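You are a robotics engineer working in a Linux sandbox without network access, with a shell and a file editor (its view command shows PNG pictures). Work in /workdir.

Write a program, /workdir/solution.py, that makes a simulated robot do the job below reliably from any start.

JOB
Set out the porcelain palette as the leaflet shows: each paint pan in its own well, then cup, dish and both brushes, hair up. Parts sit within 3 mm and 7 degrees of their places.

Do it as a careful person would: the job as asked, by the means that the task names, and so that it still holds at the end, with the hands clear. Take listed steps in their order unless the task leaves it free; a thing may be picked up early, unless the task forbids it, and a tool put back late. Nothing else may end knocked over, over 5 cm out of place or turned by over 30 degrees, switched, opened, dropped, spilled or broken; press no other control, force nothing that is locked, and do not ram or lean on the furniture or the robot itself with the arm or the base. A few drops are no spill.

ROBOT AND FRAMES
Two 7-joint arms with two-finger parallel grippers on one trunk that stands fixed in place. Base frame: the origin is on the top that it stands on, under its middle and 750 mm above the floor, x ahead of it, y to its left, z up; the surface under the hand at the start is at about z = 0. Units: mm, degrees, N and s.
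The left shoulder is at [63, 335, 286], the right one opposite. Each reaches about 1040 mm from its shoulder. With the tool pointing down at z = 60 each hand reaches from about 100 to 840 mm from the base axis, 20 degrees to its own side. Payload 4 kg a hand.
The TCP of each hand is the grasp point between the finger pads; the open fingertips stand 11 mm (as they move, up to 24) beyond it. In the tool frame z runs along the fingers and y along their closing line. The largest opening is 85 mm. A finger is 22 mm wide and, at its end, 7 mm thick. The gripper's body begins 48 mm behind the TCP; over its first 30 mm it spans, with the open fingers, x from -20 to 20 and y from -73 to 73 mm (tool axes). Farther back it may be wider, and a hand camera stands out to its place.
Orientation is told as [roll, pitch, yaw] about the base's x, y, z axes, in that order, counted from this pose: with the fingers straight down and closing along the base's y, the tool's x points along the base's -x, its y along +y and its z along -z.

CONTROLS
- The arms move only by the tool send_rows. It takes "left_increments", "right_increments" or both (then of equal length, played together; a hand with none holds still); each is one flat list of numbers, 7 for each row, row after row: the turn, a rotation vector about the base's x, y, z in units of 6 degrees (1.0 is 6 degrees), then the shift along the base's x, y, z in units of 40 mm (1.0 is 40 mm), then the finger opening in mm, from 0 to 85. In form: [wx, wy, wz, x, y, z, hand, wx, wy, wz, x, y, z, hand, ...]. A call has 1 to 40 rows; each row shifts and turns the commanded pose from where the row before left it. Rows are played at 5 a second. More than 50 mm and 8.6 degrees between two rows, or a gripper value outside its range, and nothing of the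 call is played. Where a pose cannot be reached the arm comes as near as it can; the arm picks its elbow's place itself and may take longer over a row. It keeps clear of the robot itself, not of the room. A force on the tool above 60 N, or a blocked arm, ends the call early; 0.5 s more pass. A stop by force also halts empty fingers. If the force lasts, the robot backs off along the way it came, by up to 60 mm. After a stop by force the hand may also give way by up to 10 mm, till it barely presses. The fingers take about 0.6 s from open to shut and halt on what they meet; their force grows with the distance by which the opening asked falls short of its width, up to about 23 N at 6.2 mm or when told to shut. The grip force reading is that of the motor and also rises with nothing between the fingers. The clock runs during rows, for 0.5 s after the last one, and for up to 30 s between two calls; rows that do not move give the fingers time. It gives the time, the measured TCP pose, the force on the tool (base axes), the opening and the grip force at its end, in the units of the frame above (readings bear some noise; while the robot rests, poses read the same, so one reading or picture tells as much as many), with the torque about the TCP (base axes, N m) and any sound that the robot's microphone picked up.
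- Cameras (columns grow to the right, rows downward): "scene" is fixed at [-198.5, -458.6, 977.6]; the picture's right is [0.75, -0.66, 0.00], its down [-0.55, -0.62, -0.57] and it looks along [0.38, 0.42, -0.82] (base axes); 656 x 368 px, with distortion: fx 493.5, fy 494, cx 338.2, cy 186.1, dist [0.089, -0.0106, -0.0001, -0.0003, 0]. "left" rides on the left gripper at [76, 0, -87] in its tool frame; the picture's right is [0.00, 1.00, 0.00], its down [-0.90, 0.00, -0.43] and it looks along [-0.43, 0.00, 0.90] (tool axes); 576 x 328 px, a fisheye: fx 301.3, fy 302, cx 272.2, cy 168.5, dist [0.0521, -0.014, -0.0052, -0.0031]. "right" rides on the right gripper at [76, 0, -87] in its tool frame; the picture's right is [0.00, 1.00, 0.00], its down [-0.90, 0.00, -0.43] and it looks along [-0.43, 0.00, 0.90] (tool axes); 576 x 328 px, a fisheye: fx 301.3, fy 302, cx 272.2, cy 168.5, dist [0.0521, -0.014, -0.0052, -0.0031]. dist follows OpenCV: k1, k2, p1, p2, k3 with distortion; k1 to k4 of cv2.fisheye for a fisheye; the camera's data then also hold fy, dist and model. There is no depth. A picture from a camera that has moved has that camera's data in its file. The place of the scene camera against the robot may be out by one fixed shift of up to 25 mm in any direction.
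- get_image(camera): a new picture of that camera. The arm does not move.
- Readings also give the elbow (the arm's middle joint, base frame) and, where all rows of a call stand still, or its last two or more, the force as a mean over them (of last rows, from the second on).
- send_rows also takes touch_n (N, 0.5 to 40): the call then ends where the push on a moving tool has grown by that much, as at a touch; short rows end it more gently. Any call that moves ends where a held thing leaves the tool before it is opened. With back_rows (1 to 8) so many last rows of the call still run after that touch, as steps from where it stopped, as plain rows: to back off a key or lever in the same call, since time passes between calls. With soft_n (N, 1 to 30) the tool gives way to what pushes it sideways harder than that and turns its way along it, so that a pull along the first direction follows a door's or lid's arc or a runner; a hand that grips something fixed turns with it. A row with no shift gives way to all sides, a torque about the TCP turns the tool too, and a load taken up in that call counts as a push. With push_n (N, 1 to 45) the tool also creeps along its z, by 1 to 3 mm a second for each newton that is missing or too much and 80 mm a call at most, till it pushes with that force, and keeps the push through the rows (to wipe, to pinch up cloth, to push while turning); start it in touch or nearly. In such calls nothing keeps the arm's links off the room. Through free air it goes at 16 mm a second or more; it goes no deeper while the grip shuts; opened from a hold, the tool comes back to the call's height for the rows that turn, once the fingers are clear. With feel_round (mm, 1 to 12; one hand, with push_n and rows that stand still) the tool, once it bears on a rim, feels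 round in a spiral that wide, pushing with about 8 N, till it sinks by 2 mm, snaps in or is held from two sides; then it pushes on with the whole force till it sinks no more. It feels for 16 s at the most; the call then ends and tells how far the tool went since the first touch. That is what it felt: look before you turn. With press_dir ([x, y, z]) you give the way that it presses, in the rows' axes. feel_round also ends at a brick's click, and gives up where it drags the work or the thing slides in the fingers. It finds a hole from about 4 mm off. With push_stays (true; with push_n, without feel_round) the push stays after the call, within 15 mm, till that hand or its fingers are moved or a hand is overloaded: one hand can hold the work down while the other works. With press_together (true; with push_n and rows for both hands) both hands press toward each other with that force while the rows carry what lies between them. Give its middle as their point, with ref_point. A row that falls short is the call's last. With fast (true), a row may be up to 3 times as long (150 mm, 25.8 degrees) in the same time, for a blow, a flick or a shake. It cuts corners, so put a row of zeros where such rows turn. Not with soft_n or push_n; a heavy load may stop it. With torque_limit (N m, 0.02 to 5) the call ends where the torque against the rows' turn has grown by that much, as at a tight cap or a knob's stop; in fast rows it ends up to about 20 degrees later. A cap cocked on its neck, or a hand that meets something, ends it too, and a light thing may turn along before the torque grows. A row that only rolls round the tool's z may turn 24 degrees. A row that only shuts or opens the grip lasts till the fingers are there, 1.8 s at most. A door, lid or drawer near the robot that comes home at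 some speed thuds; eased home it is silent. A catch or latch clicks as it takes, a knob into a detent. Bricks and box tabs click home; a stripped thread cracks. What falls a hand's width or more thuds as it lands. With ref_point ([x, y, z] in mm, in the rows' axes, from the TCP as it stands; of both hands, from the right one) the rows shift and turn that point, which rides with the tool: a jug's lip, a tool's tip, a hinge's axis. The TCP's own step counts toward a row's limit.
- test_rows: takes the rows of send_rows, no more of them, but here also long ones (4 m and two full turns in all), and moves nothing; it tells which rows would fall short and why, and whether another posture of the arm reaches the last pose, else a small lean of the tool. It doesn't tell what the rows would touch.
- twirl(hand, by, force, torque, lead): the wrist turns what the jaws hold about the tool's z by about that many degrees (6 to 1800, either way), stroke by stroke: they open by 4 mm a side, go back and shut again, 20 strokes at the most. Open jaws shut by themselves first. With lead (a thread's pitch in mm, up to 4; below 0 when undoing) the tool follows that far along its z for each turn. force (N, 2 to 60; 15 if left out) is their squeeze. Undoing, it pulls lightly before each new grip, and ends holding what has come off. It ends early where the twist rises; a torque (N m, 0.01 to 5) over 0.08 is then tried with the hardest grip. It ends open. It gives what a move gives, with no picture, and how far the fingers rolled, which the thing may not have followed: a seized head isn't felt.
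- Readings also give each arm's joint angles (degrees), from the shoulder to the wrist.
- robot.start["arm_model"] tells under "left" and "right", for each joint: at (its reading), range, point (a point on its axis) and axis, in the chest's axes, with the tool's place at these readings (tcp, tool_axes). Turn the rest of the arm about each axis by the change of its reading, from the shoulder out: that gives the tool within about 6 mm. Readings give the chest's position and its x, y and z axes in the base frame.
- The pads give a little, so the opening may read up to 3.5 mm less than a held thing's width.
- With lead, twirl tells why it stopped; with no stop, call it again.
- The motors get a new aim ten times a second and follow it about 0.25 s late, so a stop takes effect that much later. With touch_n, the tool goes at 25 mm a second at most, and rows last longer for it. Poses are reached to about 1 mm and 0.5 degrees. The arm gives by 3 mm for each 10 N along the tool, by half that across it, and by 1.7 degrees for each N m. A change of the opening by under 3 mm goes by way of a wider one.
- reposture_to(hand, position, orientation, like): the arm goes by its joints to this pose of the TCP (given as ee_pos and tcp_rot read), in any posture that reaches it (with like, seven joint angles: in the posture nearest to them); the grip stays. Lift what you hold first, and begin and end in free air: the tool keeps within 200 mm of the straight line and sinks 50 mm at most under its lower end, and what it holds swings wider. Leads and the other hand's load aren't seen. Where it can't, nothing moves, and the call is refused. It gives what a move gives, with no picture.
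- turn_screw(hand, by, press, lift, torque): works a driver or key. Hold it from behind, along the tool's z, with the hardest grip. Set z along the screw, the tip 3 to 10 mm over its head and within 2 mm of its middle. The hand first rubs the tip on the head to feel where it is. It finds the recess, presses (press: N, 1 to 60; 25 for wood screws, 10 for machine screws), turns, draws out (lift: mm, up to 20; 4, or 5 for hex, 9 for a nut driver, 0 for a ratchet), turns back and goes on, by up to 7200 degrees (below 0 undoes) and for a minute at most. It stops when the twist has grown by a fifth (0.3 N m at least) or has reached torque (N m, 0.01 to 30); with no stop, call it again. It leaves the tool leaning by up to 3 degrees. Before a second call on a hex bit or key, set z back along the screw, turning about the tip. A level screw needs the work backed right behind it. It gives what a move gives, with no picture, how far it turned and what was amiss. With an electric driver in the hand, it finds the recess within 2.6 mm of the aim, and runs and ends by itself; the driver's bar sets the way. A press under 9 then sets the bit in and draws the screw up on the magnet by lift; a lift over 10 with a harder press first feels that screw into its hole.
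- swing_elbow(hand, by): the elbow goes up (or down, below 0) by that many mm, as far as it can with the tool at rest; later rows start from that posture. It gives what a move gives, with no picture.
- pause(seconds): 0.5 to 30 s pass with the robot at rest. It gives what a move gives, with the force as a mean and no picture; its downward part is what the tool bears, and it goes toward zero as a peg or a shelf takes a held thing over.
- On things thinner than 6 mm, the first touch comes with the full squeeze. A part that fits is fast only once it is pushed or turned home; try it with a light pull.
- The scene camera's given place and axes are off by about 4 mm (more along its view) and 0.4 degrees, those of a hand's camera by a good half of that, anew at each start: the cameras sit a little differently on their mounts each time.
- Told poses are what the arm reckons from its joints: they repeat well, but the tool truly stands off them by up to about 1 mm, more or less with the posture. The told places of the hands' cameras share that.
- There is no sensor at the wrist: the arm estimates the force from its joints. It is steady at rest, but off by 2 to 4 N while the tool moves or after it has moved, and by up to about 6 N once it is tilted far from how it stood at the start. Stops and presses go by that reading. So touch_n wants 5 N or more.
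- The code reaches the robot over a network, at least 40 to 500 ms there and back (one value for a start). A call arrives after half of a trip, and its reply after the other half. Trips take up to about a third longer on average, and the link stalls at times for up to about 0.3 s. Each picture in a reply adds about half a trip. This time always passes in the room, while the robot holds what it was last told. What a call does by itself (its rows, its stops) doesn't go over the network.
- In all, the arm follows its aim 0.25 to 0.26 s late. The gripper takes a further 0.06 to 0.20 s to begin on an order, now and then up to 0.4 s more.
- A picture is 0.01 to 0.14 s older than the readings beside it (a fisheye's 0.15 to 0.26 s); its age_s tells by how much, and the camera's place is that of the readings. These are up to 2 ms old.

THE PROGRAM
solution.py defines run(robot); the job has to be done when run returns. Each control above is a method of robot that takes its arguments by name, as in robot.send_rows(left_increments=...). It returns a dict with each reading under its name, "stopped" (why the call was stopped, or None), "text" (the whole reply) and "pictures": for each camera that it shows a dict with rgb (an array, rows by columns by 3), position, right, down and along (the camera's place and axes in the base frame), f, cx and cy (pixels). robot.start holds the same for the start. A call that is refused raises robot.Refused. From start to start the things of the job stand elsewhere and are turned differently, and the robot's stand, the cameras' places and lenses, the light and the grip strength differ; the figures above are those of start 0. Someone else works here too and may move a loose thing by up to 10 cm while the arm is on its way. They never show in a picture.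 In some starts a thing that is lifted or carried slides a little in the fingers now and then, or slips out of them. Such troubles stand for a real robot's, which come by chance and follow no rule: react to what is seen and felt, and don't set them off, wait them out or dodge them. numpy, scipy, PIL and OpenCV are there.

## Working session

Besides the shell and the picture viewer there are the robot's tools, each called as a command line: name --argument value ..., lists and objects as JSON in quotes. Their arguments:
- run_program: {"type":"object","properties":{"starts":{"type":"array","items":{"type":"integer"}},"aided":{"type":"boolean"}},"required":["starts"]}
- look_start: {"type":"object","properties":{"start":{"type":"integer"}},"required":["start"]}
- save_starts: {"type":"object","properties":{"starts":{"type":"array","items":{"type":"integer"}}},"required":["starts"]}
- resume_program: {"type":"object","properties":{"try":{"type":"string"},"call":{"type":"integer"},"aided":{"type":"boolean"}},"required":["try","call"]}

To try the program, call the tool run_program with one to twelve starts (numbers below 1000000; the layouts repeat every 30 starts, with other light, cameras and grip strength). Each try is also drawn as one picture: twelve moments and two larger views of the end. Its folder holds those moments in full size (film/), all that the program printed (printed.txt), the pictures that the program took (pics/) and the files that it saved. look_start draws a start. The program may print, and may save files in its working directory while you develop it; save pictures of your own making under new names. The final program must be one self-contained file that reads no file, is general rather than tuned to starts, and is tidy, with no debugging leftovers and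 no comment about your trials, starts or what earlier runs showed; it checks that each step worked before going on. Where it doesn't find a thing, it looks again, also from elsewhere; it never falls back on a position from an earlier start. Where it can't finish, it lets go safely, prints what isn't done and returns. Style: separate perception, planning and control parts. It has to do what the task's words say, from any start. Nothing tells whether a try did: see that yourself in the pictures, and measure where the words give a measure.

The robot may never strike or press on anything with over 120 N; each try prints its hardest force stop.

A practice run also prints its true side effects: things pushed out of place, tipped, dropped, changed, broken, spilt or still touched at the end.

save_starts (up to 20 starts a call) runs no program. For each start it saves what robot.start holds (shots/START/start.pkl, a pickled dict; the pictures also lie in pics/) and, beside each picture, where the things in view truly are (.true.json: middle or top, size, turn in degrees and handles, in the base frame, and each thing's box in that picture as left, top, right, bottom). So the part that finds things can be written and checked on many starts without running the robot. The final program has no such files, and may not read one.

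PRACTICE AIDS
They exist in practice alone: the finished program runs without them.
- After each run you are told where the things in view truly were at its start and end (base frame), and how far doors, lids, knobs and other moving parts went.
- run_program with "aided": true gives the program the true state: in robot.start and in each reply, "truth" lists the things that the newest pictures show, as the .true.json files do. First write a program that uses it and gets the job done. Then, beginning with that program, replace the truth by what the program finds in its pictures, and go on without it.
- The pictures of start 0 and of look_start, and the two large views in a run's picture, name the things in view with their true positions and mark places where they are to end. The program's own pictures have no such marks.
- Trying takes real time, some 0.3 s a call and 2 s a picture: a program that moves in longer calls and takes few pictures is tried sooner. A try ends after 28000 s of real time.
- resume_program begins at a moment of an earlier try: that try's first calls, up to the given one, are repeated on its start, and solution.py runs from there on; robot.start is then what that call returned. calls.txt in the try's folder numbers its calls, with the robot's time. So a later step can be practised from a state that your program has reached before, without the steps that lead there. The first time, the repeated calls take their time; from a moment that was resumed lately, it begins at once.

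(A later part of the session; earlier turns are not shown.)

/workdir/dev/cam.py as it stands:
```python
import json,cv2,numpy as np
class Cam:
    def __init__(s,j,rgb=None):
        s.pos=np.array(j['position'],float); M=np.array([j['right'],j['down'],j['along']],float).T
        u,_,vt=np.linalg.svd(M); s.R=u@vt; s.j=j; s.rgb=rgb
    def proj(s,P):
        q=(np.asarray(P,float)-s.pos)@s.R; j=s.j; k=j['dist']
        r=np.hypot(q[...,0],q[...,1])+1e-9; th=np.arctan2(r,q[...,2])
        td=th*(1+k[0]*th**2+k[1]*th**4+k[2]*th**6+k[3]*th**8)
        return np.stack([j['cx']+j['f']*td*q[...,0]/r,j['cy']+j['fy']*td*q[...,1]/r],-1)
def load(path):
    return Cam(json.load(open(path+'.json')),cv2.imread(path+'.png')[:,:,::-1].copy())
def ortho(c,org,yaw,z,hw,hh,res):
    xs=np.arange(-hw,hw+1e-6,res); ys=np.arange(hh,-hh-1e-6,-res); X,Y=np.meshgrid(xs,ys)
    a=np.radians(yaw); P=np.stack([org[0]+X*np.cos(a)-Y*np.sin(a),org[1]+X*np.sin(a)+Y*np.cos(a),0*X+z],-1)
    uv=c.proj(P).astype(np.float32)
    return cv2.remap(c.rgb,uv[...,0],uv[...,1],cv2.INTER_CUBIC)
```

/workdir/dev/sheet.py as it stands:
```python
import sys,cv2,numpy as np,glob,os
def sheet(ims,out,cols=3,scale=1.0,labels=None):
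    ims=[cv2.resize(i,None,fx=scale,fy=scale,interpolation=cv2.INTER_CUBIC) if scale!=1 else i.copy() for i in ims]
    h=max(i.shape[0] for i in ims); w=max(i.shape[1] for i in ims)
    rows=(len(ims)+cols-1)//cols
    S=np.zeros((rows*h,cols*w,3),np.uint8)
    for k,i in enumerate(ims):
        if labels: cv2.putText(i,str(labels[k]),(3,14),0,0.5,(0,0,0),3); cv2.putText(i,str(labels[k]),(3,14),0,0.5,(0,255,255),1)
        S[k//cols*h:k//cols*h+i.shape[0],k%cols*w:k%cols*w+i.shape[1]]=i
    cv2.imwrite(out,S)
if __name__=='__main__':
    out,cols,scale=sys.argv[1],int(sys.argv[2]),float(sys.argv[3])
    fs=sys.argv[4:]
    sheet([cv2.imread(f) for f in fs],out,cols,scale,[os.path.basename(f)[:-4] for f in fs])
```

run_program --starts '[3]' --aided true

```text
start 3: the program ran to its end; ended at 54 s after 36 calls; force stops 0; side effects: none; picture: runs/005_start3/film.png
truly, at the start (base frame, mm): porcelain palette middle [388.0, 62.0, 23.0], turned -91.0 degrees; yellow paint pan middle [264.0, -421.0, 8.0], turned -7.0 degrees; orange paint pan middle [223.0, 62.0, 8.0], turned 54.0 degrees; red paint pan middle [302.0, -147.0, 8.0], turned 118.0 degrees; pink paint pan middle [252.0, 164.0, 8.0], turned -9.0 degrees; purple paint pan middle [138.0, 327.0, 8.0], turned -95.0 degrees; blue paint pan middle [384.0, -198.0, 8.0], turned 154.0 degrees; teal paint pan middle [227.0, -22.0, 8.0], turned -50.0 degrees; green paint pan middle [456.0, -293.0, 8.0], turned 105.0 degrees; ochre paint pan middle [464.0, -125.0, 8.0], turned 108.0 degrees; brown paint pan middle [182.0, -113.0, 8.0], turned -173.0 degrees; grey paint pan middle [412.0, 320.0, 8.0], turned -68.0 degrees; black paint pan middle [546.0, 248.0, 8.0], turned 31.0 degrees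; water cup middle [450.0, 384.0, 25.0], turned -71.0 degrees; mixing dish middle [187.0, 217.0, 10.0], turned -108.0 degrees; red mop brush middle [262.0, -311.0, 20.0], turned -95.0 degrees
truly, at the end (base frame, mm): porcelain palette middle [388.0, 62.0, 23.0], turned -91.0 degrees; yellow paint pan middle [264.0, -421.0, 8.0], turned -7.0 degrees; orange paint pan middle [223.0, 62.0, 8.0], turned 54.0 degrees; red paint pan middle [380.0, 82.0, 17.0], turned 89.0 degrees; pink paint pan middle [252.0, 164.0, 8.0], turned -9.0 degrees; purple paint pan middle [138.0, 327.0, 8.0], turned -95.0 degrees; blue paint pan middle [384.0, -198.0, 8.0], turned 154.0 degrees; teal paint pan middle [227.0, -22.0, 8.0], turned -50.0 degrees; green paint pan middle [456.0, -293.0, 8.0], turned 105.0 degrees; ochre paint pan middle [464.0, -125.0, 8.0], turned 108.0 degrees; brown paint pan middle [182.0, -113.0, 8.0], turned -173.0 degrees; grey paint pan middle [412.0, 320.0, 8.0], turned -68.0 degrees; black paint pan middle [546.0, 248.0, 8.0], turned 31.0 degrees; water cup middle [450.0, 384.0, 25.0], turned -71.0 degrees; mixing dish middle [187.0, 217.0, 10.0], turned -108.0 degrees; red mop brush middle [262.0, -311.0, 20.0], turned -95.0 degrees
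, 8.8, 44.7, -60.5] F [0.5, -1.9, -0.8] w 20.9 33.6 stopped in row 5 (right hand): the force on the tool changed by as much as was asked; the commanded pose now lies on the row's line, as far along as the tool got [] 1.5
time_s: 37.7
left_ee_pos: [399.9, 399.7, 349.9]
left_tcp_rot: [0.1, -0.1, 170.1]
left_contact_force: [-2.5, -0.3, 0.3]
left_ft_torque: [0.03, -0.4, 0.09]
left_grip_width: 85.3
left_gripper_force: 0.0
left_joint angles: [-25.6, 5.6, -15.4, 92.9, 1.5, 81.8, 20.0]
left_elbow: [93.0, 352.0, 704.9]
right_ee_pos: [379.0, 82.6, 46.8]
right_tcp_rot: [0.0, 0.3, 178.8]
right_contact_force: [0.5, -1.9, -0.8]
right_ft_torque: [0.24, -0.06, 0.01]
right_grip_width: 20.9
right_gripper_force: 33.6
right_joint angles: [47.3, 46.0, -8.3, 89.7, 8.8, 44.7, -60.5]
right_elbow: [269.0, -111.8, 579.0]
right joints allow a turn about the tool's z of: [170.0, -280.0]
chest position: [0.1, -0.0, 285.9]
chest axes: [[1.0, 0.0, 0.0], [0.0, 1.0, 0.0], [0.0, 0.0, 1.0]]
stopped in row 5 (right hand): the force on the tool changed by as much as was asked; the commanded pose now lies on the row's line, as far along as the tool got
time_s: 48.3
left_ee_pos: [399.9, 399.6, 350.0]
left_tcp_rot: [0.1, -0.1, 170.1]
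left_contact_force: [-0.6, 2.0, 0.1]
left_mean force: [-1.39, 0.76, 0.57]
left_ft_torque: [-0.33, -0.05, 0.16]
left_grip_width: 85.3
left_gripper_force: 0.1
left_joint angles: [-25.6, 5.6, -15.4, 92.9, 1.5, 81.8, 20.0]
left_elbow: [93.0, 352.0, 704.9]
right_ee_pos: [379.8, 81.9, 41.9]
right_tcp_rot: [-0.4, -0.5, 179.5]
right_contact_force: [0.9, -0.7, 0.2]
right_mean force: [1.6, -2.85, 6.91]
right_ft_torque: [0.12, 0.13, 0.05]
right_grip_width: 20.9
right_gripper_force: 34.0
right_joint angles: [46.5, 46.6, -8.7, 89.7, 8.1, 44.3, -58.8]
right_elbow: [273.9, -113.1, 576.0]
right joints allow a turn about the tool's z of: [170.0, -280.0]
the right tool went since the first touch: [0.9, -0.8, 0.3]
chest position: [0.1, -0.0, 285.9]
chest axes: [[1.0, -0.0001, 0.0], [0.0001, 1.0, 0.0], [0.0, 0.0, 1.0]]
stopped in row 2 (right hand): it sank and bears again, or is held from two sides; the commanded pose is now the measured one
right 1 rows 50.2 want [379.8  81.9  41.9] got [379.9, 81.9, 41.8] [-0.4, -0.5, 179.5] [46.4, 46.6, -8.7, 89.7, 8.1, 44.3, -58.8] F [0.2, -0.6, -0.3] w 32.1 0.1 None [] 1.33
right 2 rows 52.4 want [379.8  81.9 101.9] got [380.5, 81.5, 102.1] [-0.5, -0.5, 179.4] [45.9, 41.2, -9.4, 87.2, 7.0, 52.1, -57.9] F [0.1, -0.6, -0.3] w 32.1 0.0 None [] 0.78
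```

```bash
cd /workdir; grep -E "^(REP|TEST|REF|[0-9]+ \[|right [0-9]+ rows)" runs/005_start3/printed.txt | cut -c1-700; python3 dev/sheet.py view/a.png 3 1 $(ls runs/005_start3/pics/*right.png | tail -n +2)
```

```text
REP 6.8 [399.7, 399.8, 350.1] [0.1, -0.1, 170.2] [-25.7, 5.6, -15.4, 92.9, 1.5, 81.8, 20.0] None 3.2
REP 15.4 [399.8, -300.1, 350.0] [-0.2, 0.0, -179.9] [-0.2, 4.2, -5.3, 94.2, 0.2, 81.5, -4.9] None 3.6
TEST {'stopped': None, 'every row is in reach': '', 'pictures': {}} every row is in reach 0.8
TEST {'stopped': None, 'right hand would fall short': "row 2, 3 (row 2: the arm would meet the robot's body; short by 70.0 mm and 16.0 degrees; no clear posture reaches the last pose from here)", 'pictures': {}} right hand would fall short: row 2, 3 (row 2: the arm would meet the robot's body; short by 70.0 mm and 16.0 degrees; no clear posture reaches the last pose from here) 0.6
10 [-0.17  0.02 -0.98]
TEST {'stopped': None, 'right hand would fall short': "row 3, 4 (row 3: the arm would meet the robot's body; short by 21.0 mm and 0.0 degrees; no clear posture reaches the last pose from here; it does with the tool turned by [1.0, 15.0, 0.0] degrees about the base axes)", 'pictures': {}} right hand would fall short: row 3, 4 (row 3: the arm would meet the robot's body; short by 21.0 mm and 0.0 degrees; no clear posture reaches the last pose from here; it does with the tool turned by [1.0, 15.0, 0.0] degrees about the base axes) 0.6
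20 [-0.34  0.03 -0.94]
TEST {'stopped': None, 'right hand would fall short': "row 4 (row 4: the arm would meet the robot's body; short by 57.0 mm and 0.0 degrees; no clear posture reaches the last pose from here; it does with the tool turned by [11.0, 10.0, -4.0] degrees about the base axes)", 'pictures': {}} right hand would fall short: row 4 (row 4: the arm would meet the robot's body; short by 57.0 mm and 0.0 degrees; no clear posture reaches the last pose from here; it does with the tool turned by [11.0, 10.0, -4.0] degrees about the base axes) 0.7
30 [-0.5   0.04 -0.87]
TEST {'stopped': None, 'every row is in reach': '', 'pictures': {}} every row is in reach 0.2
40 [-0.64  0.06 -0.77]
TEST {'stopped': None, 'every row is in reach': '', 'pictures': {}} every row is in reach 0.3
TEST {'stopped': None, 'left hand would fall short': 'row 2, 3 (row 2: joint 4 at its end (1 is at the shoulder); short by 27.0 mm and 0.0 degrees; no clear posture reaches the last pose from here; it does with the tool turned by [-9.0, 11.0, 4.0] degrees about the base axes)', 'pictures': {}} left hand would fall short: row 2, 3 (row 2: joint 4 at its end (1 is at the shoulder); short by 27.0 mm and 0.0 degrees; no clear posture reaches the last pose from here; it does with the tool turned by [-9.0, 11.0, 4.0] degrees about the base axes) 0.4
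TEST {'stopped': None, 'every row is in reach': '', 'pictures': {}} every row is in reach 0.2
TEST {'stopped': None, 'every row is in reach': '', 'pictures': {}} every row is in reach 0.2
TEST {'stopped': None, 'every row is in reach': '', 'pictures': {}} every row is in reach 0.2
TEST {'stopped': None, 'right hand would fall short': "row 2 (row 2: the arm would meet the robot's body; short by 20.0 mm and 0.0 degrees; no clear posture reaches the last pose from here; it does with the tool turned by [0.0, 15.0, 0.0] degrees about the base axes)", 'pictures': {}} right hand would fall short: row 2 (row 2: the arm would meet the robot's body; short by 20.0 mm and 0.0 degrees; no clear posture reaches the last pose from here; it does with the tool turned by [0.0, 15.0, 0.0] degrees about the base axes) 0.5
TEST {'stopped': None, 'every row is in reach': '', 'pictures': {}} every row is in reach 0.2
TEST {'stopped': None, 'every row is in reach': '', 'pictures': {}} every row is in reach 0.2
right 8 rows 23.6 want [ 302. -147.  100.] got [301.5, -147.1, 99.8] [0.0, 0.1, -151.8] [20.0, 21.9, -21.3, 129.1, 15.2, 31.2, -24.8] F [0.1, -1.0, 0.4] w 45.2 0.1 None [] 1.95
right 2 rows 25.7 want [ 302. -147.   32.] got [301.9, -147.1, 32.6] [0.0, 0.1, -151.9] [27.8, 32.2, -12.0, 132.8, 22.8, 16.6, -31.7] F [-0.1, -0.2, 0.6] w 45.2 0.0 None [] 0.71
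right 1 rows 27.9 want [ 302. -147.   32.] got [302.0, -147.1, 32.7] [0.0, 0.2, -151.9] [27.8, 32.2, -11.9, 132.9, 22.8, 16.6, -31.8] F [-0.8, -0.3, 0.8] w 20.9 33.7 None [] 1.2
right 2 rows 30.0 want [ 302. -147.   90.] got [302.6, -147.2, 90.1] [0.0, 0.2, -151.9] [20.9, 23.3, -20.3, 129.8, 16.5, 29.1, -26.0] F [0.3, -0.8, -0.5] w 20.9 34.1 None [] 1.06
right 7 rows 33.1 want [377.9  82.7  75. ] got [377.8, 82.5, 75.1] [-0.1, 0.2, 179.4] [46.9, 43.3, -9.1, 88.9, 8.6, 48.3, -59.9] F [0.5, -0.2, 0.3] w 20.9 33.7 None [] 1.82
right 1 rows 35.1 want [377.9  82.7  58. ] got [378.1, 82.1, 58.6] [-0.1, 0.2, 178.9] [47.1, 44.8, -8.6, 89.6, 8.7, 46.1, -60.4] F [0.2, -1.9, -0.8] w 20.9 33.8 None [] 0.94
right 6 rows 37.7 want [377.9  82.7  36. ] got [379.0, 82.6, 46.8] [0.0, 0.3, 178.8] [47.3, 46.0, -8.3, 89.7, 8.8, 44.7, -60.5] F [0.5, -1.9, -0.8] w 20.9 33.6 stopped in row 5 (right hand): the force on the tool changed by as much as was asked; the commanded pose now lies on the row's line, as far along as the tool got [] 1.5
right 1 rows 50.2 want [379.8  81.9  41.9] got [379.9, 81.9, 41.8] [-0.4, -0.5, 179.5] [46.4, 46.6, -8.7, 89.7, 8.1, 44.3, -58.8] F [0.2, -0.6, -0.3] w 32.1 0.1 None [] 1.33
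right 2 rows 52.4 want [379.8  81.9 101.9] got [380.5, 81.5, 102.1] [-0.5, -0.5, 179.4] [45.9, 41.2, -9.4, 87.2, 7.0, 52.1, -57.9] F [0.1, -0.6, -0.3] w 32.1 0.0 None [] 0.78
```

View /workdir/view/a.png

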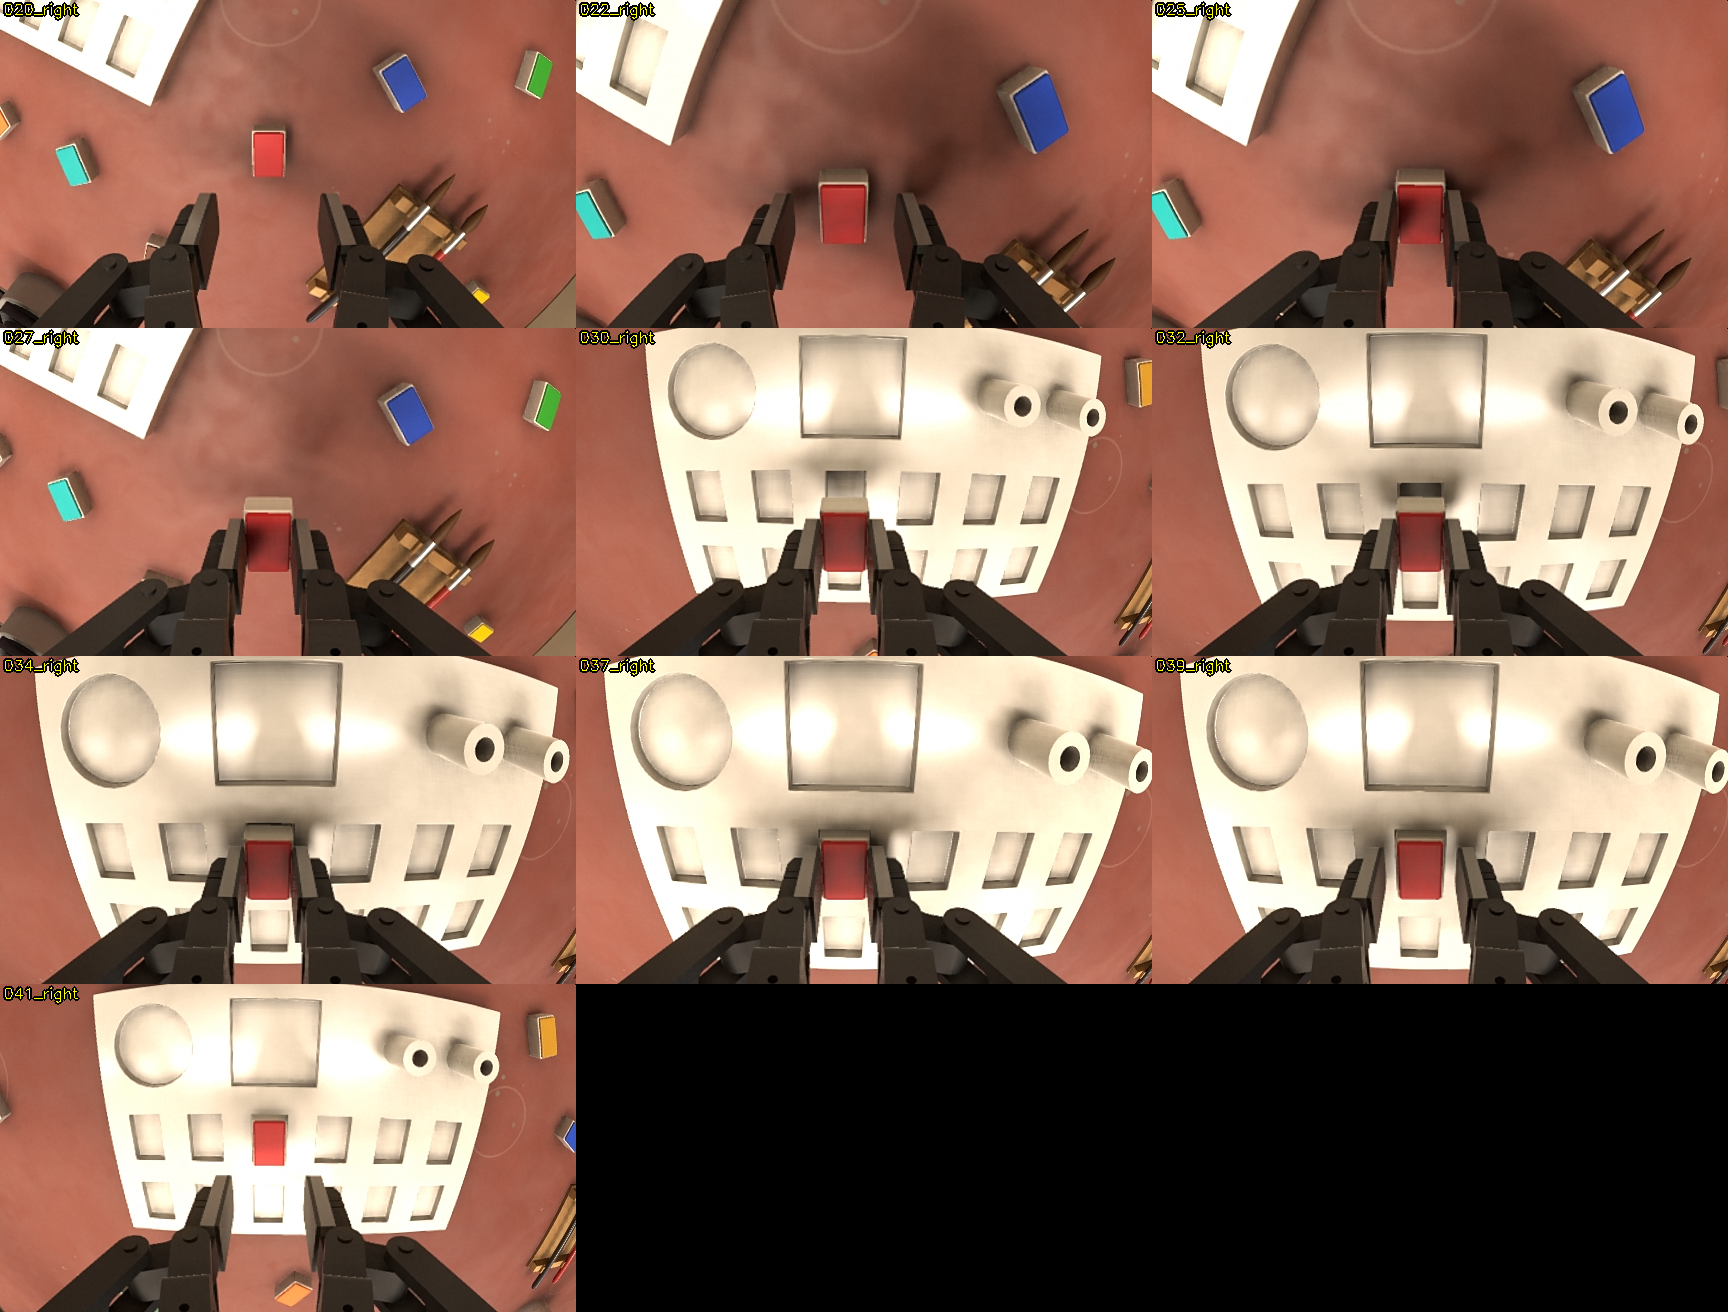

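```bash
cd /workdir; mkdir -p src; cat > src/20_geometry.py <<'E'
# ----------------------------------------------------------------------------
# Geometry: poses are 4 x 4 matrices, lengths mm, angles degrees
# ----------------------------------------------------------------------------

X, Y, Z = np.eye(3)
TOOL_DOWN = np.diag([-1.0, 1.0, -1.0, 1.0])


def make_pose(position=(0, 0, 0), axes=None):
    pose = np.eye(4)
    pose[:3, 3] = position
    if axes is not None:
        pose[:3, :3] = axes
    return pose


def shift(x=0.0, y=0.0, z=0.0):
    return make_pose((x, y, z))


def turn(rotation_vector):
    return make_pose(axes=cv2.Rodrigues(np.radians(np.asarray(rotation_vector, float)))[0])


def nudge(six):
    """The pose for a shift (first three numbers) and a rotation vector (last three)."""
    return shift(*six[:3]) @ turn(six[3:6])


def flat_pose(x, y, z, yaw):
    return shift(x, y, z) @ turn(Z * yaw)


def inverse(pose):
    return make_pose(-pose[:3, :3].T @ pose[:3, 3], pose[:3, :3].T)


def carry(pose, points):
    return np.asarray(points, float) @ pose[:3, :3].T + pose[:3, 3]


def place_of(pose):
    return pose[:3, 3].copy()


def yaw_of(pose):
    return math.degrees(math.atan2(pose[1, 0], pose[0, 0]))


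def turn_between(start, end):
    """The rotation vector, in base axes, that takes one pose's axes to another's."""
    return Rotation.from_matrix(end[:3, :3] @ start[:3, :3].T).as_rotvec(degrees=True)


def gap_between(first, second):
    return float(np.linalg.norm(first[:3, 3] - second[:3, 3]))


def angle_between(first, second):
    cosine = np.dot(first, second) / (np.linalg.norm(first) * np.linalg.norm(second))
    return math.degrees(math.acos(np.clip(cosine, -1, 1)))


def wrap(angle, period=360.0):
    return (angle + period / 2) % period - period / 2


def unit(vectors):
    vectors = np.asarray(vectors, float)
    return vectors / (np.linalg.norm(vectors, axis=-1, keepdims=True) + 1e-12)


class Box:
    """A solid block, given by two opposite corners in the frame of a pose."""

    def __init__(self, pose, low, high):
        low, high = np.asarray(low, float), np.asarray(high, float)
        self.pose = pose @ shift(*(low + high) / 2)
        self.half = np.abs(high - low) / 2

    def local(self, points):
        return (np.asarray(points, float) - self.pose[:3, 3]) @ self.pose[:3, :3]

    def distance(self, points):
        """Distance of points from the block, below zero inside it."""
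        excess = np.abs(self.local(points)) - self.half
        return np.linalg.norm(np.maximum(excess, 0), axis=-1) + np.minimum(excess.max(-1), 0)

    def hides(self, eye, points):
        """Whether the block lies between an eye and each of the points."""
        start = self.local(eye)
        way = self.local(points) - start
        way = np.where(np.abs(way) < 1e-9, 1e-9, way)
        first, second = (-self.half - start) / way, (self.half - start) / way
        enter, leave = np.minimum(first, second).max(-1), np.maximum(first, second).min(-1)
        return (enter < leave) & (enter < 1) & (leave > 0)


E
cat > src/00_head.py <<'E'
import itertools
import math

import cv2
import numpy as np
from scipy import ndimage
from scipy.optimize import linear_sum_assignment
from scipy.spatial.transform import Rotation

E
cat > dev/ba.py <<'E'
import sys,json,glob; sys.path.insert(0,'/workdir/dev')
exec(open('/workdir/src/00_head.py').read()+open('/workdir/src/20_geometry.py').read())
from cam import load
from scipy.optimize import least_squares
np.set_printoptions(suppress=True,precision=2,linewidth=200)
names=['top','px','x0','y1','y2','wx','wy','cx','cy','cr','dx','dy','dw','h1x','h2x','hy','hr1','hr2','hz','L','W']
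v0=dict(top=14,px=41,x0=0,y1=-10,y2=-61,wx=22.4,wy=33.3,cx=-92,cy=51,cr=25.6,dx=-17,dy=51,dw=51.4,h1x=58,h2x=102,hy=51,hr1=4.7,hr2=4.7,hz=46,L=260,W=175)
def model(v,eye):
    P=[];D=[];K=[]
    def rect(cx,cy,w,h,z,k,n=5):
        for d,a,b in((X,w,h),(-X,w,h),(Y,h,w),(-Y,h,w)):
            t=np.cross(Z,d); zz=z
            if k==1 and eye is not None and (eye-d*a/2)@d>0: zz=0
            for s in np.linspace(-b/2+3,b/2-3,n):
                P.append(np.array([cx,cy,zz])+d*a/2+t*s);D.append(d);K.append(k)
    def circ(cx,cy,r,z,k,n):
        for a in np.arange(n)*2*np.pi/n:
            d=np.array([np.cos(a),np.sin(a),0]);P.append(np.array([cx,cy,z])+d*r);D.append(d);K.append(k)
    for i in range(6):
        for y in(v['y1'],v['y2']): rect(v['x0']+(i-2.5)*v['px'],y,v['wx'],v['wy'],v['top'],0)
    rect(v['dx'],v['dy'],v['dw'],v['dw'],v['top'],0,10); circ(v['cx'],v['cy'],v['cr'],v['top'],0,32)
    circ(v['h1x'],v['hy'],v['hr1'],v['hz'],2,16);circ(v['h2x'],v['hy'],v['hr2'],v['hz'],2,16)
    rect(0,0,v['L'],v['W'],v['top'],1,30)
    return np.array(P),np.array(D),np.array(K)
def proj(c,pose,P):
    c.pos=pose[:3,3]; c.R=pose[:3,:3]; return c.proj(P)
groups=[(['runs/004_start3/pics/%03d_left'%n for n in (8,11,13,16,18,21,23,26,28,31,33)]),(['runs/005_start3/pics/%03d_right'%n for n in (30,32,34,37,39,41)])]
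cams=[]
for g,fs in enumerate(groups):
    for f in fs:
        c=load(f); c.told=make_pose(c.pos,c.R); c.g=g; c.f=c.rgb.astype(np.float32); cams.append(c)
nv=len(names); x=np.r_[[v0[n] for n in names],0,0,0,0,np.zeros(12),np.zeros(3),np.zeros(6*len(cams))]
def unpack(x):
    v=dict(zip(names,x[:nv])); pal=flat_pose(388+x[nv],62+x[nv+1],x[nv+2],-91+x[nv+3])
    poses=[inverse(pal)@c.told@nudge(x[nv+4+6*c.g:][:6])@nudge(x[nv+19+6*i:][:6]) for i,c in enumerate(cams)]
    return v,poses,x[nv+16:nv+19]
sig=np.r_[np.full(nv,50.),10,10,0.3,5,[2,2,2,.3,.3,.3]*2,[1,1,1],[.4,.4,.4,.08,.08,.08]*len(cams)]; sig[[nv-2,nv-1]]=0.01
xp=x.copy()
for rng in (6,4,2.5,2,2):
    v,poses,b=unpack(x); obs=[]
    for c,pose in zip(cams,poses):
        eye=pose[:3,3]; P,D,K=model(v,eye); uv=proj(c,pose,P); t=unit(proj(c,pose,P+np.cross(Z,D)*.5)-uv); n=np.c_[t[:,1],-t[:,0]]
        n*=np.sign(((proj(c,pose,P+D*.5)-uv)*n).sum(1))[:,None]
        s=np.arange(-rng-1,rng+1.01,.25); prof=0
        for o in(-1,0,1):
            q=(uv[:,None]+s[None,:,None]*n[:,None]+o*t[:,None]).astype(np.float32); prof=prof+cv2.remap(c.f,q[...,0],q[...,1],cv2.INTER_CUBIC)/3
        lum=prof.mean(2); ch=(prof[...,0]-prof[...,1])/(lum+20)*200
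        val=np.where((K==1)[:,None],ch,lum); g=ndimage.gaussian_filter1d(val,2,axis=1,order=1)*4
        k=np.argmax(g[:,4:-4],1)+4; i=np.arange(len(k)); a,m,d=g[i,k-1],g[i,k],g[i,k+1]
        off=s[k]+.25*.5*(a-d)/np.minimum(a-2*m+d,-1e-6)
        ok=(m>5)&(m>=a)&(m>=d)&(uv>8).all(1)&(uv<[568,320]).all(1)&((lum.min(1)>75)|(K==2)|((K==1)&(lum.min(1)>50)))
        obs.append((eye,ok,uv+n*off[:,None],n))
    def res(x):
        v,poses,b=unpack(x); r=[]
        P0,D,K=model(v,None)
        for c,pose,(eye,ok,q,n) in zip(cams,poses,obs):
            P=P0.copy(); P[(K==1)&(((eye-P)*D).sum(1)>0),2]=0
            r.append((((proj(c,pose,P)-q)*n).sum(1)+b[K])[ok]/0.25)
        r=np.concatenate(r); r=np.sign(r)*np.sqrt(2*np.log1p(r*r/2))
        return np.r_[r*0.5,(x-xp)/sig]
    sol=least_squares(res,x,max_nfev=6); x=sol.x
    print(rng,len(sol.fun),np.median(np.abs(sol.fun[:-len(x)]))*.5)
v,poses,b=unpack(x); print({k:round(float(a),2) for k,a in v.items()}); print('pal',x[nv:nv+4],'mount',x[nv+4:nv+10],x[nv+10:nv+16],'bias',b); print(x[nv+19:].reshape(-1,6))
E
time python3 dev/ba.py
```

```text
6 4944 0.1834925198958669
4 5244 0.15500359182099455
2.5 5261 0.1498008152206539
2 5402 0.14352657945438652
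2 6158 0.14096193529420653
{'top': 2.59, 'px': 41.1, 'x0': 0.16, 'y1': -8.55, 'y2': -59.71, 'wx': 22.39, 'wy': 33.39, 'cx': -92.0, 'cy': 51.55, 'cr': 25.86, 'dx': -17.84, 'dy': 51.6, 'dw': 51.93, 'h1x': 56.34, 'h2x': 100.4, 'hy': 51.68, 'hr1': 4.75, 'hr2': 4.76, 'hz': 33.21, 'L': 260.0, 'W': 174.99}
pal [-1.63 -0.65  1.06 -0.35] mount [-0.66 -3.54 11.32 -0.06 -0.04  0.02] [ 2.96  1.74  7.28  0.06  0.21 -0.11] bias [-0.13  0.98 -0.55]
[[ 0.09 -0.24 -0.45  0.03 -0.01 -0.  ]
 [-0.03 -0.13 -0.23  0.03  0.05  0.02]
 [-0.23  2.53  1.08 -0.35  0.01 -0.01]
 [-0.04 -0.29  0.11  0.02  0.07  0.01]
 [ 0.2  -0.14  0.03 -0.    0.03  0.02]
 [ 0.32 -0.43  0.02  0.02  0.05  0.04]
 [-0.06 -0.32 -0.29  0.05 -0.   -0.01]
 [ 0.05 -0.4  -0.18  0.07 -0.01 -0.01]
 [ 0.05 -0.03  0.19  0.08 -0.04 -0.01]
 [ 0.02 -0.24 -0.07  0.03 -0.06 -0.03]
 [-0.39 -0.43  0.26  0.02 -0.1  -0.02]
 [-0.46  0.12  0.18 -0.02  0.16 -0.36]
 [-0.03 -0.01  0.15 -0.01 -0.02  0.07]
 [ 0.1  -0.16  0.18  0.01 -0.04  0.06]
 [ 0.08  0.09  0.06  0.01 -0.02  0.08]
 [ 0.13 -0.05  0.08  0.01 -0.03  0.08]
 [ 0.3   0.08 -0.35 -0.   -0.04  0.05]]
real	0m33.611s
user	0m37.111s
sys	0m0.377s
```

```bash
cd /workdir; sed -i 's/sig\[\[nv-2,nv-1\]\]=0.01/sig[[0,nv-2,nv-1]]=0.01/; s/ch=(prof\[...,0\]-prof\[...,1\])\/(lum+20)\*200/ch=-prof[...,2]/; s/for rng in (6,4,2.5,2,2)/for rng in (7,7,4,2.5,2,2)/; s/max_nfev=6/max_nfev=8,x_scale=np.minimum(sig,2)/' dev/ba.py; time python3 dev/ba.py
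```

```text
7 5159 0.16982589174425897
7 5890 0.14409801544284856
4 6103 0.13786168729942855
2.5 6100 0.13584488488563015
2 6080 0.1353126905848197
2 6074 0.1345579323485777
{'top': 14.0, 'px': 41.01, 'x0': 0.13, 'y1': -8.51, 'y2': -59.57, 'wx': 22.32, 'wy': 33.32, 'cx': -91.83, 'cy': 51.43, 'cr': 25.79, 'dx': -17.83, 'dy': 51.5, 'dw': 51.81, 'h1x': 56.15, 'h2x': 100.12, 'hy': 51.57, 'hr1': 4.78, 'hr2': 4.79, 'hz': 44.58, 'L': 260.0, 'W': 174.99}
pal [-1.51 -0.54  0.05 -0.4 ] mount [-0.67  0.97  2.29  0.01 -0.05  0.06] [ 2.88  6.16 -1.69  0.09  0.19 -0.07] bias [-0.12  0.24 -0.6 ]
[[ 0.16  0.   -0.25 -0.01 -0.    0.  ]
 [ 0.04  0.06 -0.22 -0.    0.04  0.02]
 [-0.13  0.42  0.18 -0.03 -0.01  0.02]
 [-0.17 -0.08  0.08  0.02  0.06  0.  ]
 [ 0.1   0.    0.16 -0.02  0.05  0.02]
 [ 0.11 -0.25  0.03 -0.01  0.07  0.04]
 [ 0.02  0.04 -0.06 -0.   -0.01 -0.01]
 [ 0.07 -0.06 -0.07  0.03 -0.02 -0.02]
 [-0.06  0.01  0.13  0.03 -0.05 -0.01]
 [-0.11 -0.01 -0.1  -0.01 -0.01 -0.03]
 [-0.07 -0.1   0.22  0.01 -0.11 -0.03]
 [-0.43  0.08  0.13 -0.02  0.16 -0.36]
 [-0.01 -0.01  0.05 -0.   -0.02  0.08]
 [ 0.14 -0.18  0.05  0.01 -0.04  0.06]
 [ 0.06  0.18 -0.02  0.02 -0.02  0.08]
 [ 0.1   0.03  0.    0.01 -0.03  0.08]
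 [ 0.26  0.14 -0.27 -0.   -0.03  0.05]]
real	0m54.862s
user	0m55.400s
sys	0m0.329s
```

```bash
cd /workdir; cat runs/005_start3/pics/0{25,37}_right.json; echo; cat >> dev/ba.py <<'E'
import pickle
from sheet import sheet
ims=[]
for i in (2,5,11,15):
    c=cams[i]; P,D,K=model(v,poses[i][:3,3]); uv=proj(c,poses[i],P)
    im=cv2.resize(c.rgb[:,:,::-1],None,fx=1.5,fy=1.5,interpolation=cv2.INTER_CUBIC)
    for p in uv: cv2.circle(im,tuple(int(round(a*16)) for a in (p+.5)*1.5-.5),14,(255,0,0),-1,16,4)
    ims.append(im)
sheet(ims,'/workdir/view/a.png',2)
E
python3 dev/ba.py >/dev/null
```

```text
{"position": [370.8, -109.4, 118.0], "right": [0.4723, -0.8814, -0.0003], "down": [-0.7965, -0.4269, 0.428], "along": [-0.3774, -0.2019, -0.9038], "f": 301.3, "cx": 272.2, "cy": 168.5, "fy": 302.0, "dist": [0.0521, -0.014, -0.0052, -0.0031], "model": "fisheye", "age_s": 0.214}{"position": [458.9, 81.9, 126.5], "right": [-0.0079, -0.9999, -0.0073], "down": [-0.8991, 0.004, 0.4377], "along": [-0.4377, 0.0101, -0.8991], "f": 301.3, "cx": 272.2, "cy": 168.5, "fy": 302.0, "dist": [0.0521, -0.014, -0.0052, -0.0031], "model": "fisheye", "age_s": 0.209}
```

View /workdir/view/a.png

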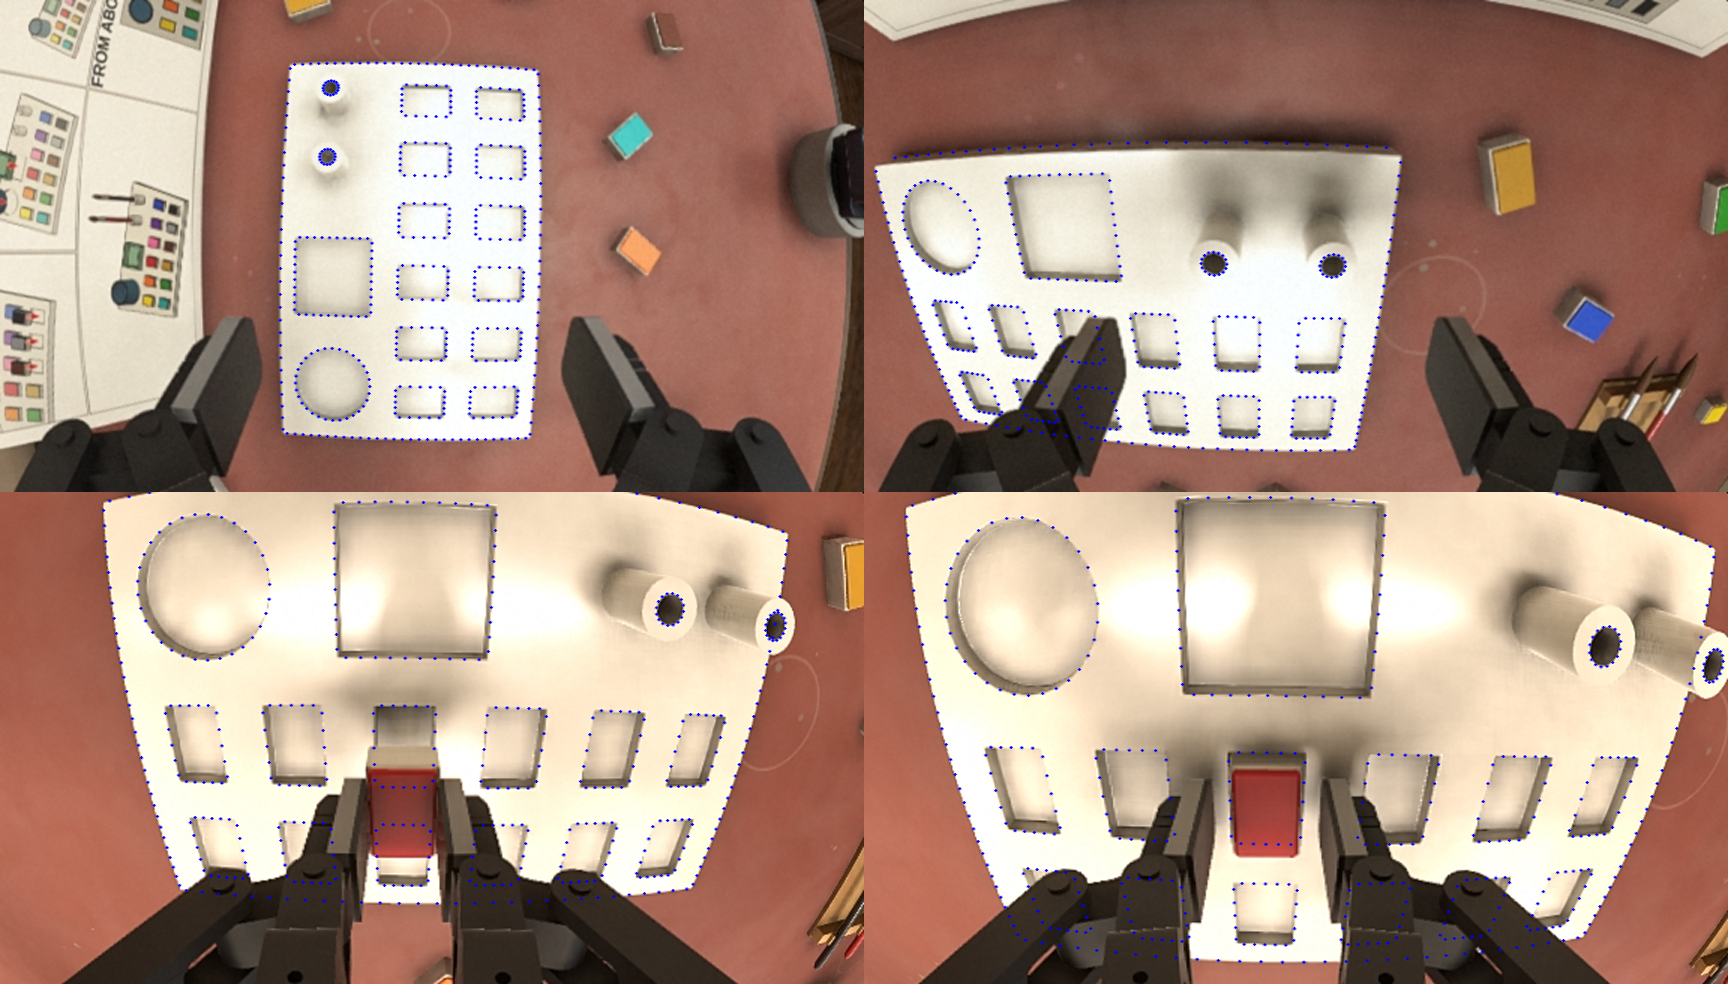

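```bash
cd /workdir; python3 - <<'E'
import sys; sys.path.insert(0,'dev')
from cam import *; from sheet import sheet
def crop(f,u,v,w=50,s=5.5):
    im=cv2.imread(f)[v-w:v+w,u-w:u+w]; return cv2.resize(im,None,fx=s,fy=s,interpolation=cv2.INTER_CUBIC)
P='runs/005_start3/pics/'
sheet([crop(P+'022_right.png',268,208),crop(P+'022_right.png',462,112),crop(P+'030_right.png',268,200),crop(P+'039_right.png',268,205),crop(P+'022_right.png',90,110),crop(P+'039_right.png',495,95)],'view/a.png',3)
c=load('runs/004_start3/pics/047_right'); c2=load('runs/004_start3/pics/045_right')
ims=[]
for cc in (c,c2):
    o=ortho(cc,(262,-311+25),-5,20,110,60,1/6)[:,:,::-1].copy()
    for x in range(-100,101,10): cv2.line(o,((x+110)*6,0),((x+110)*6,20 if x%50 else 50),(255,0,0),1)
    ims.append(o[60:660])
sheet(ims,'view/b.png',1)
E
```

```text
(no output)
```

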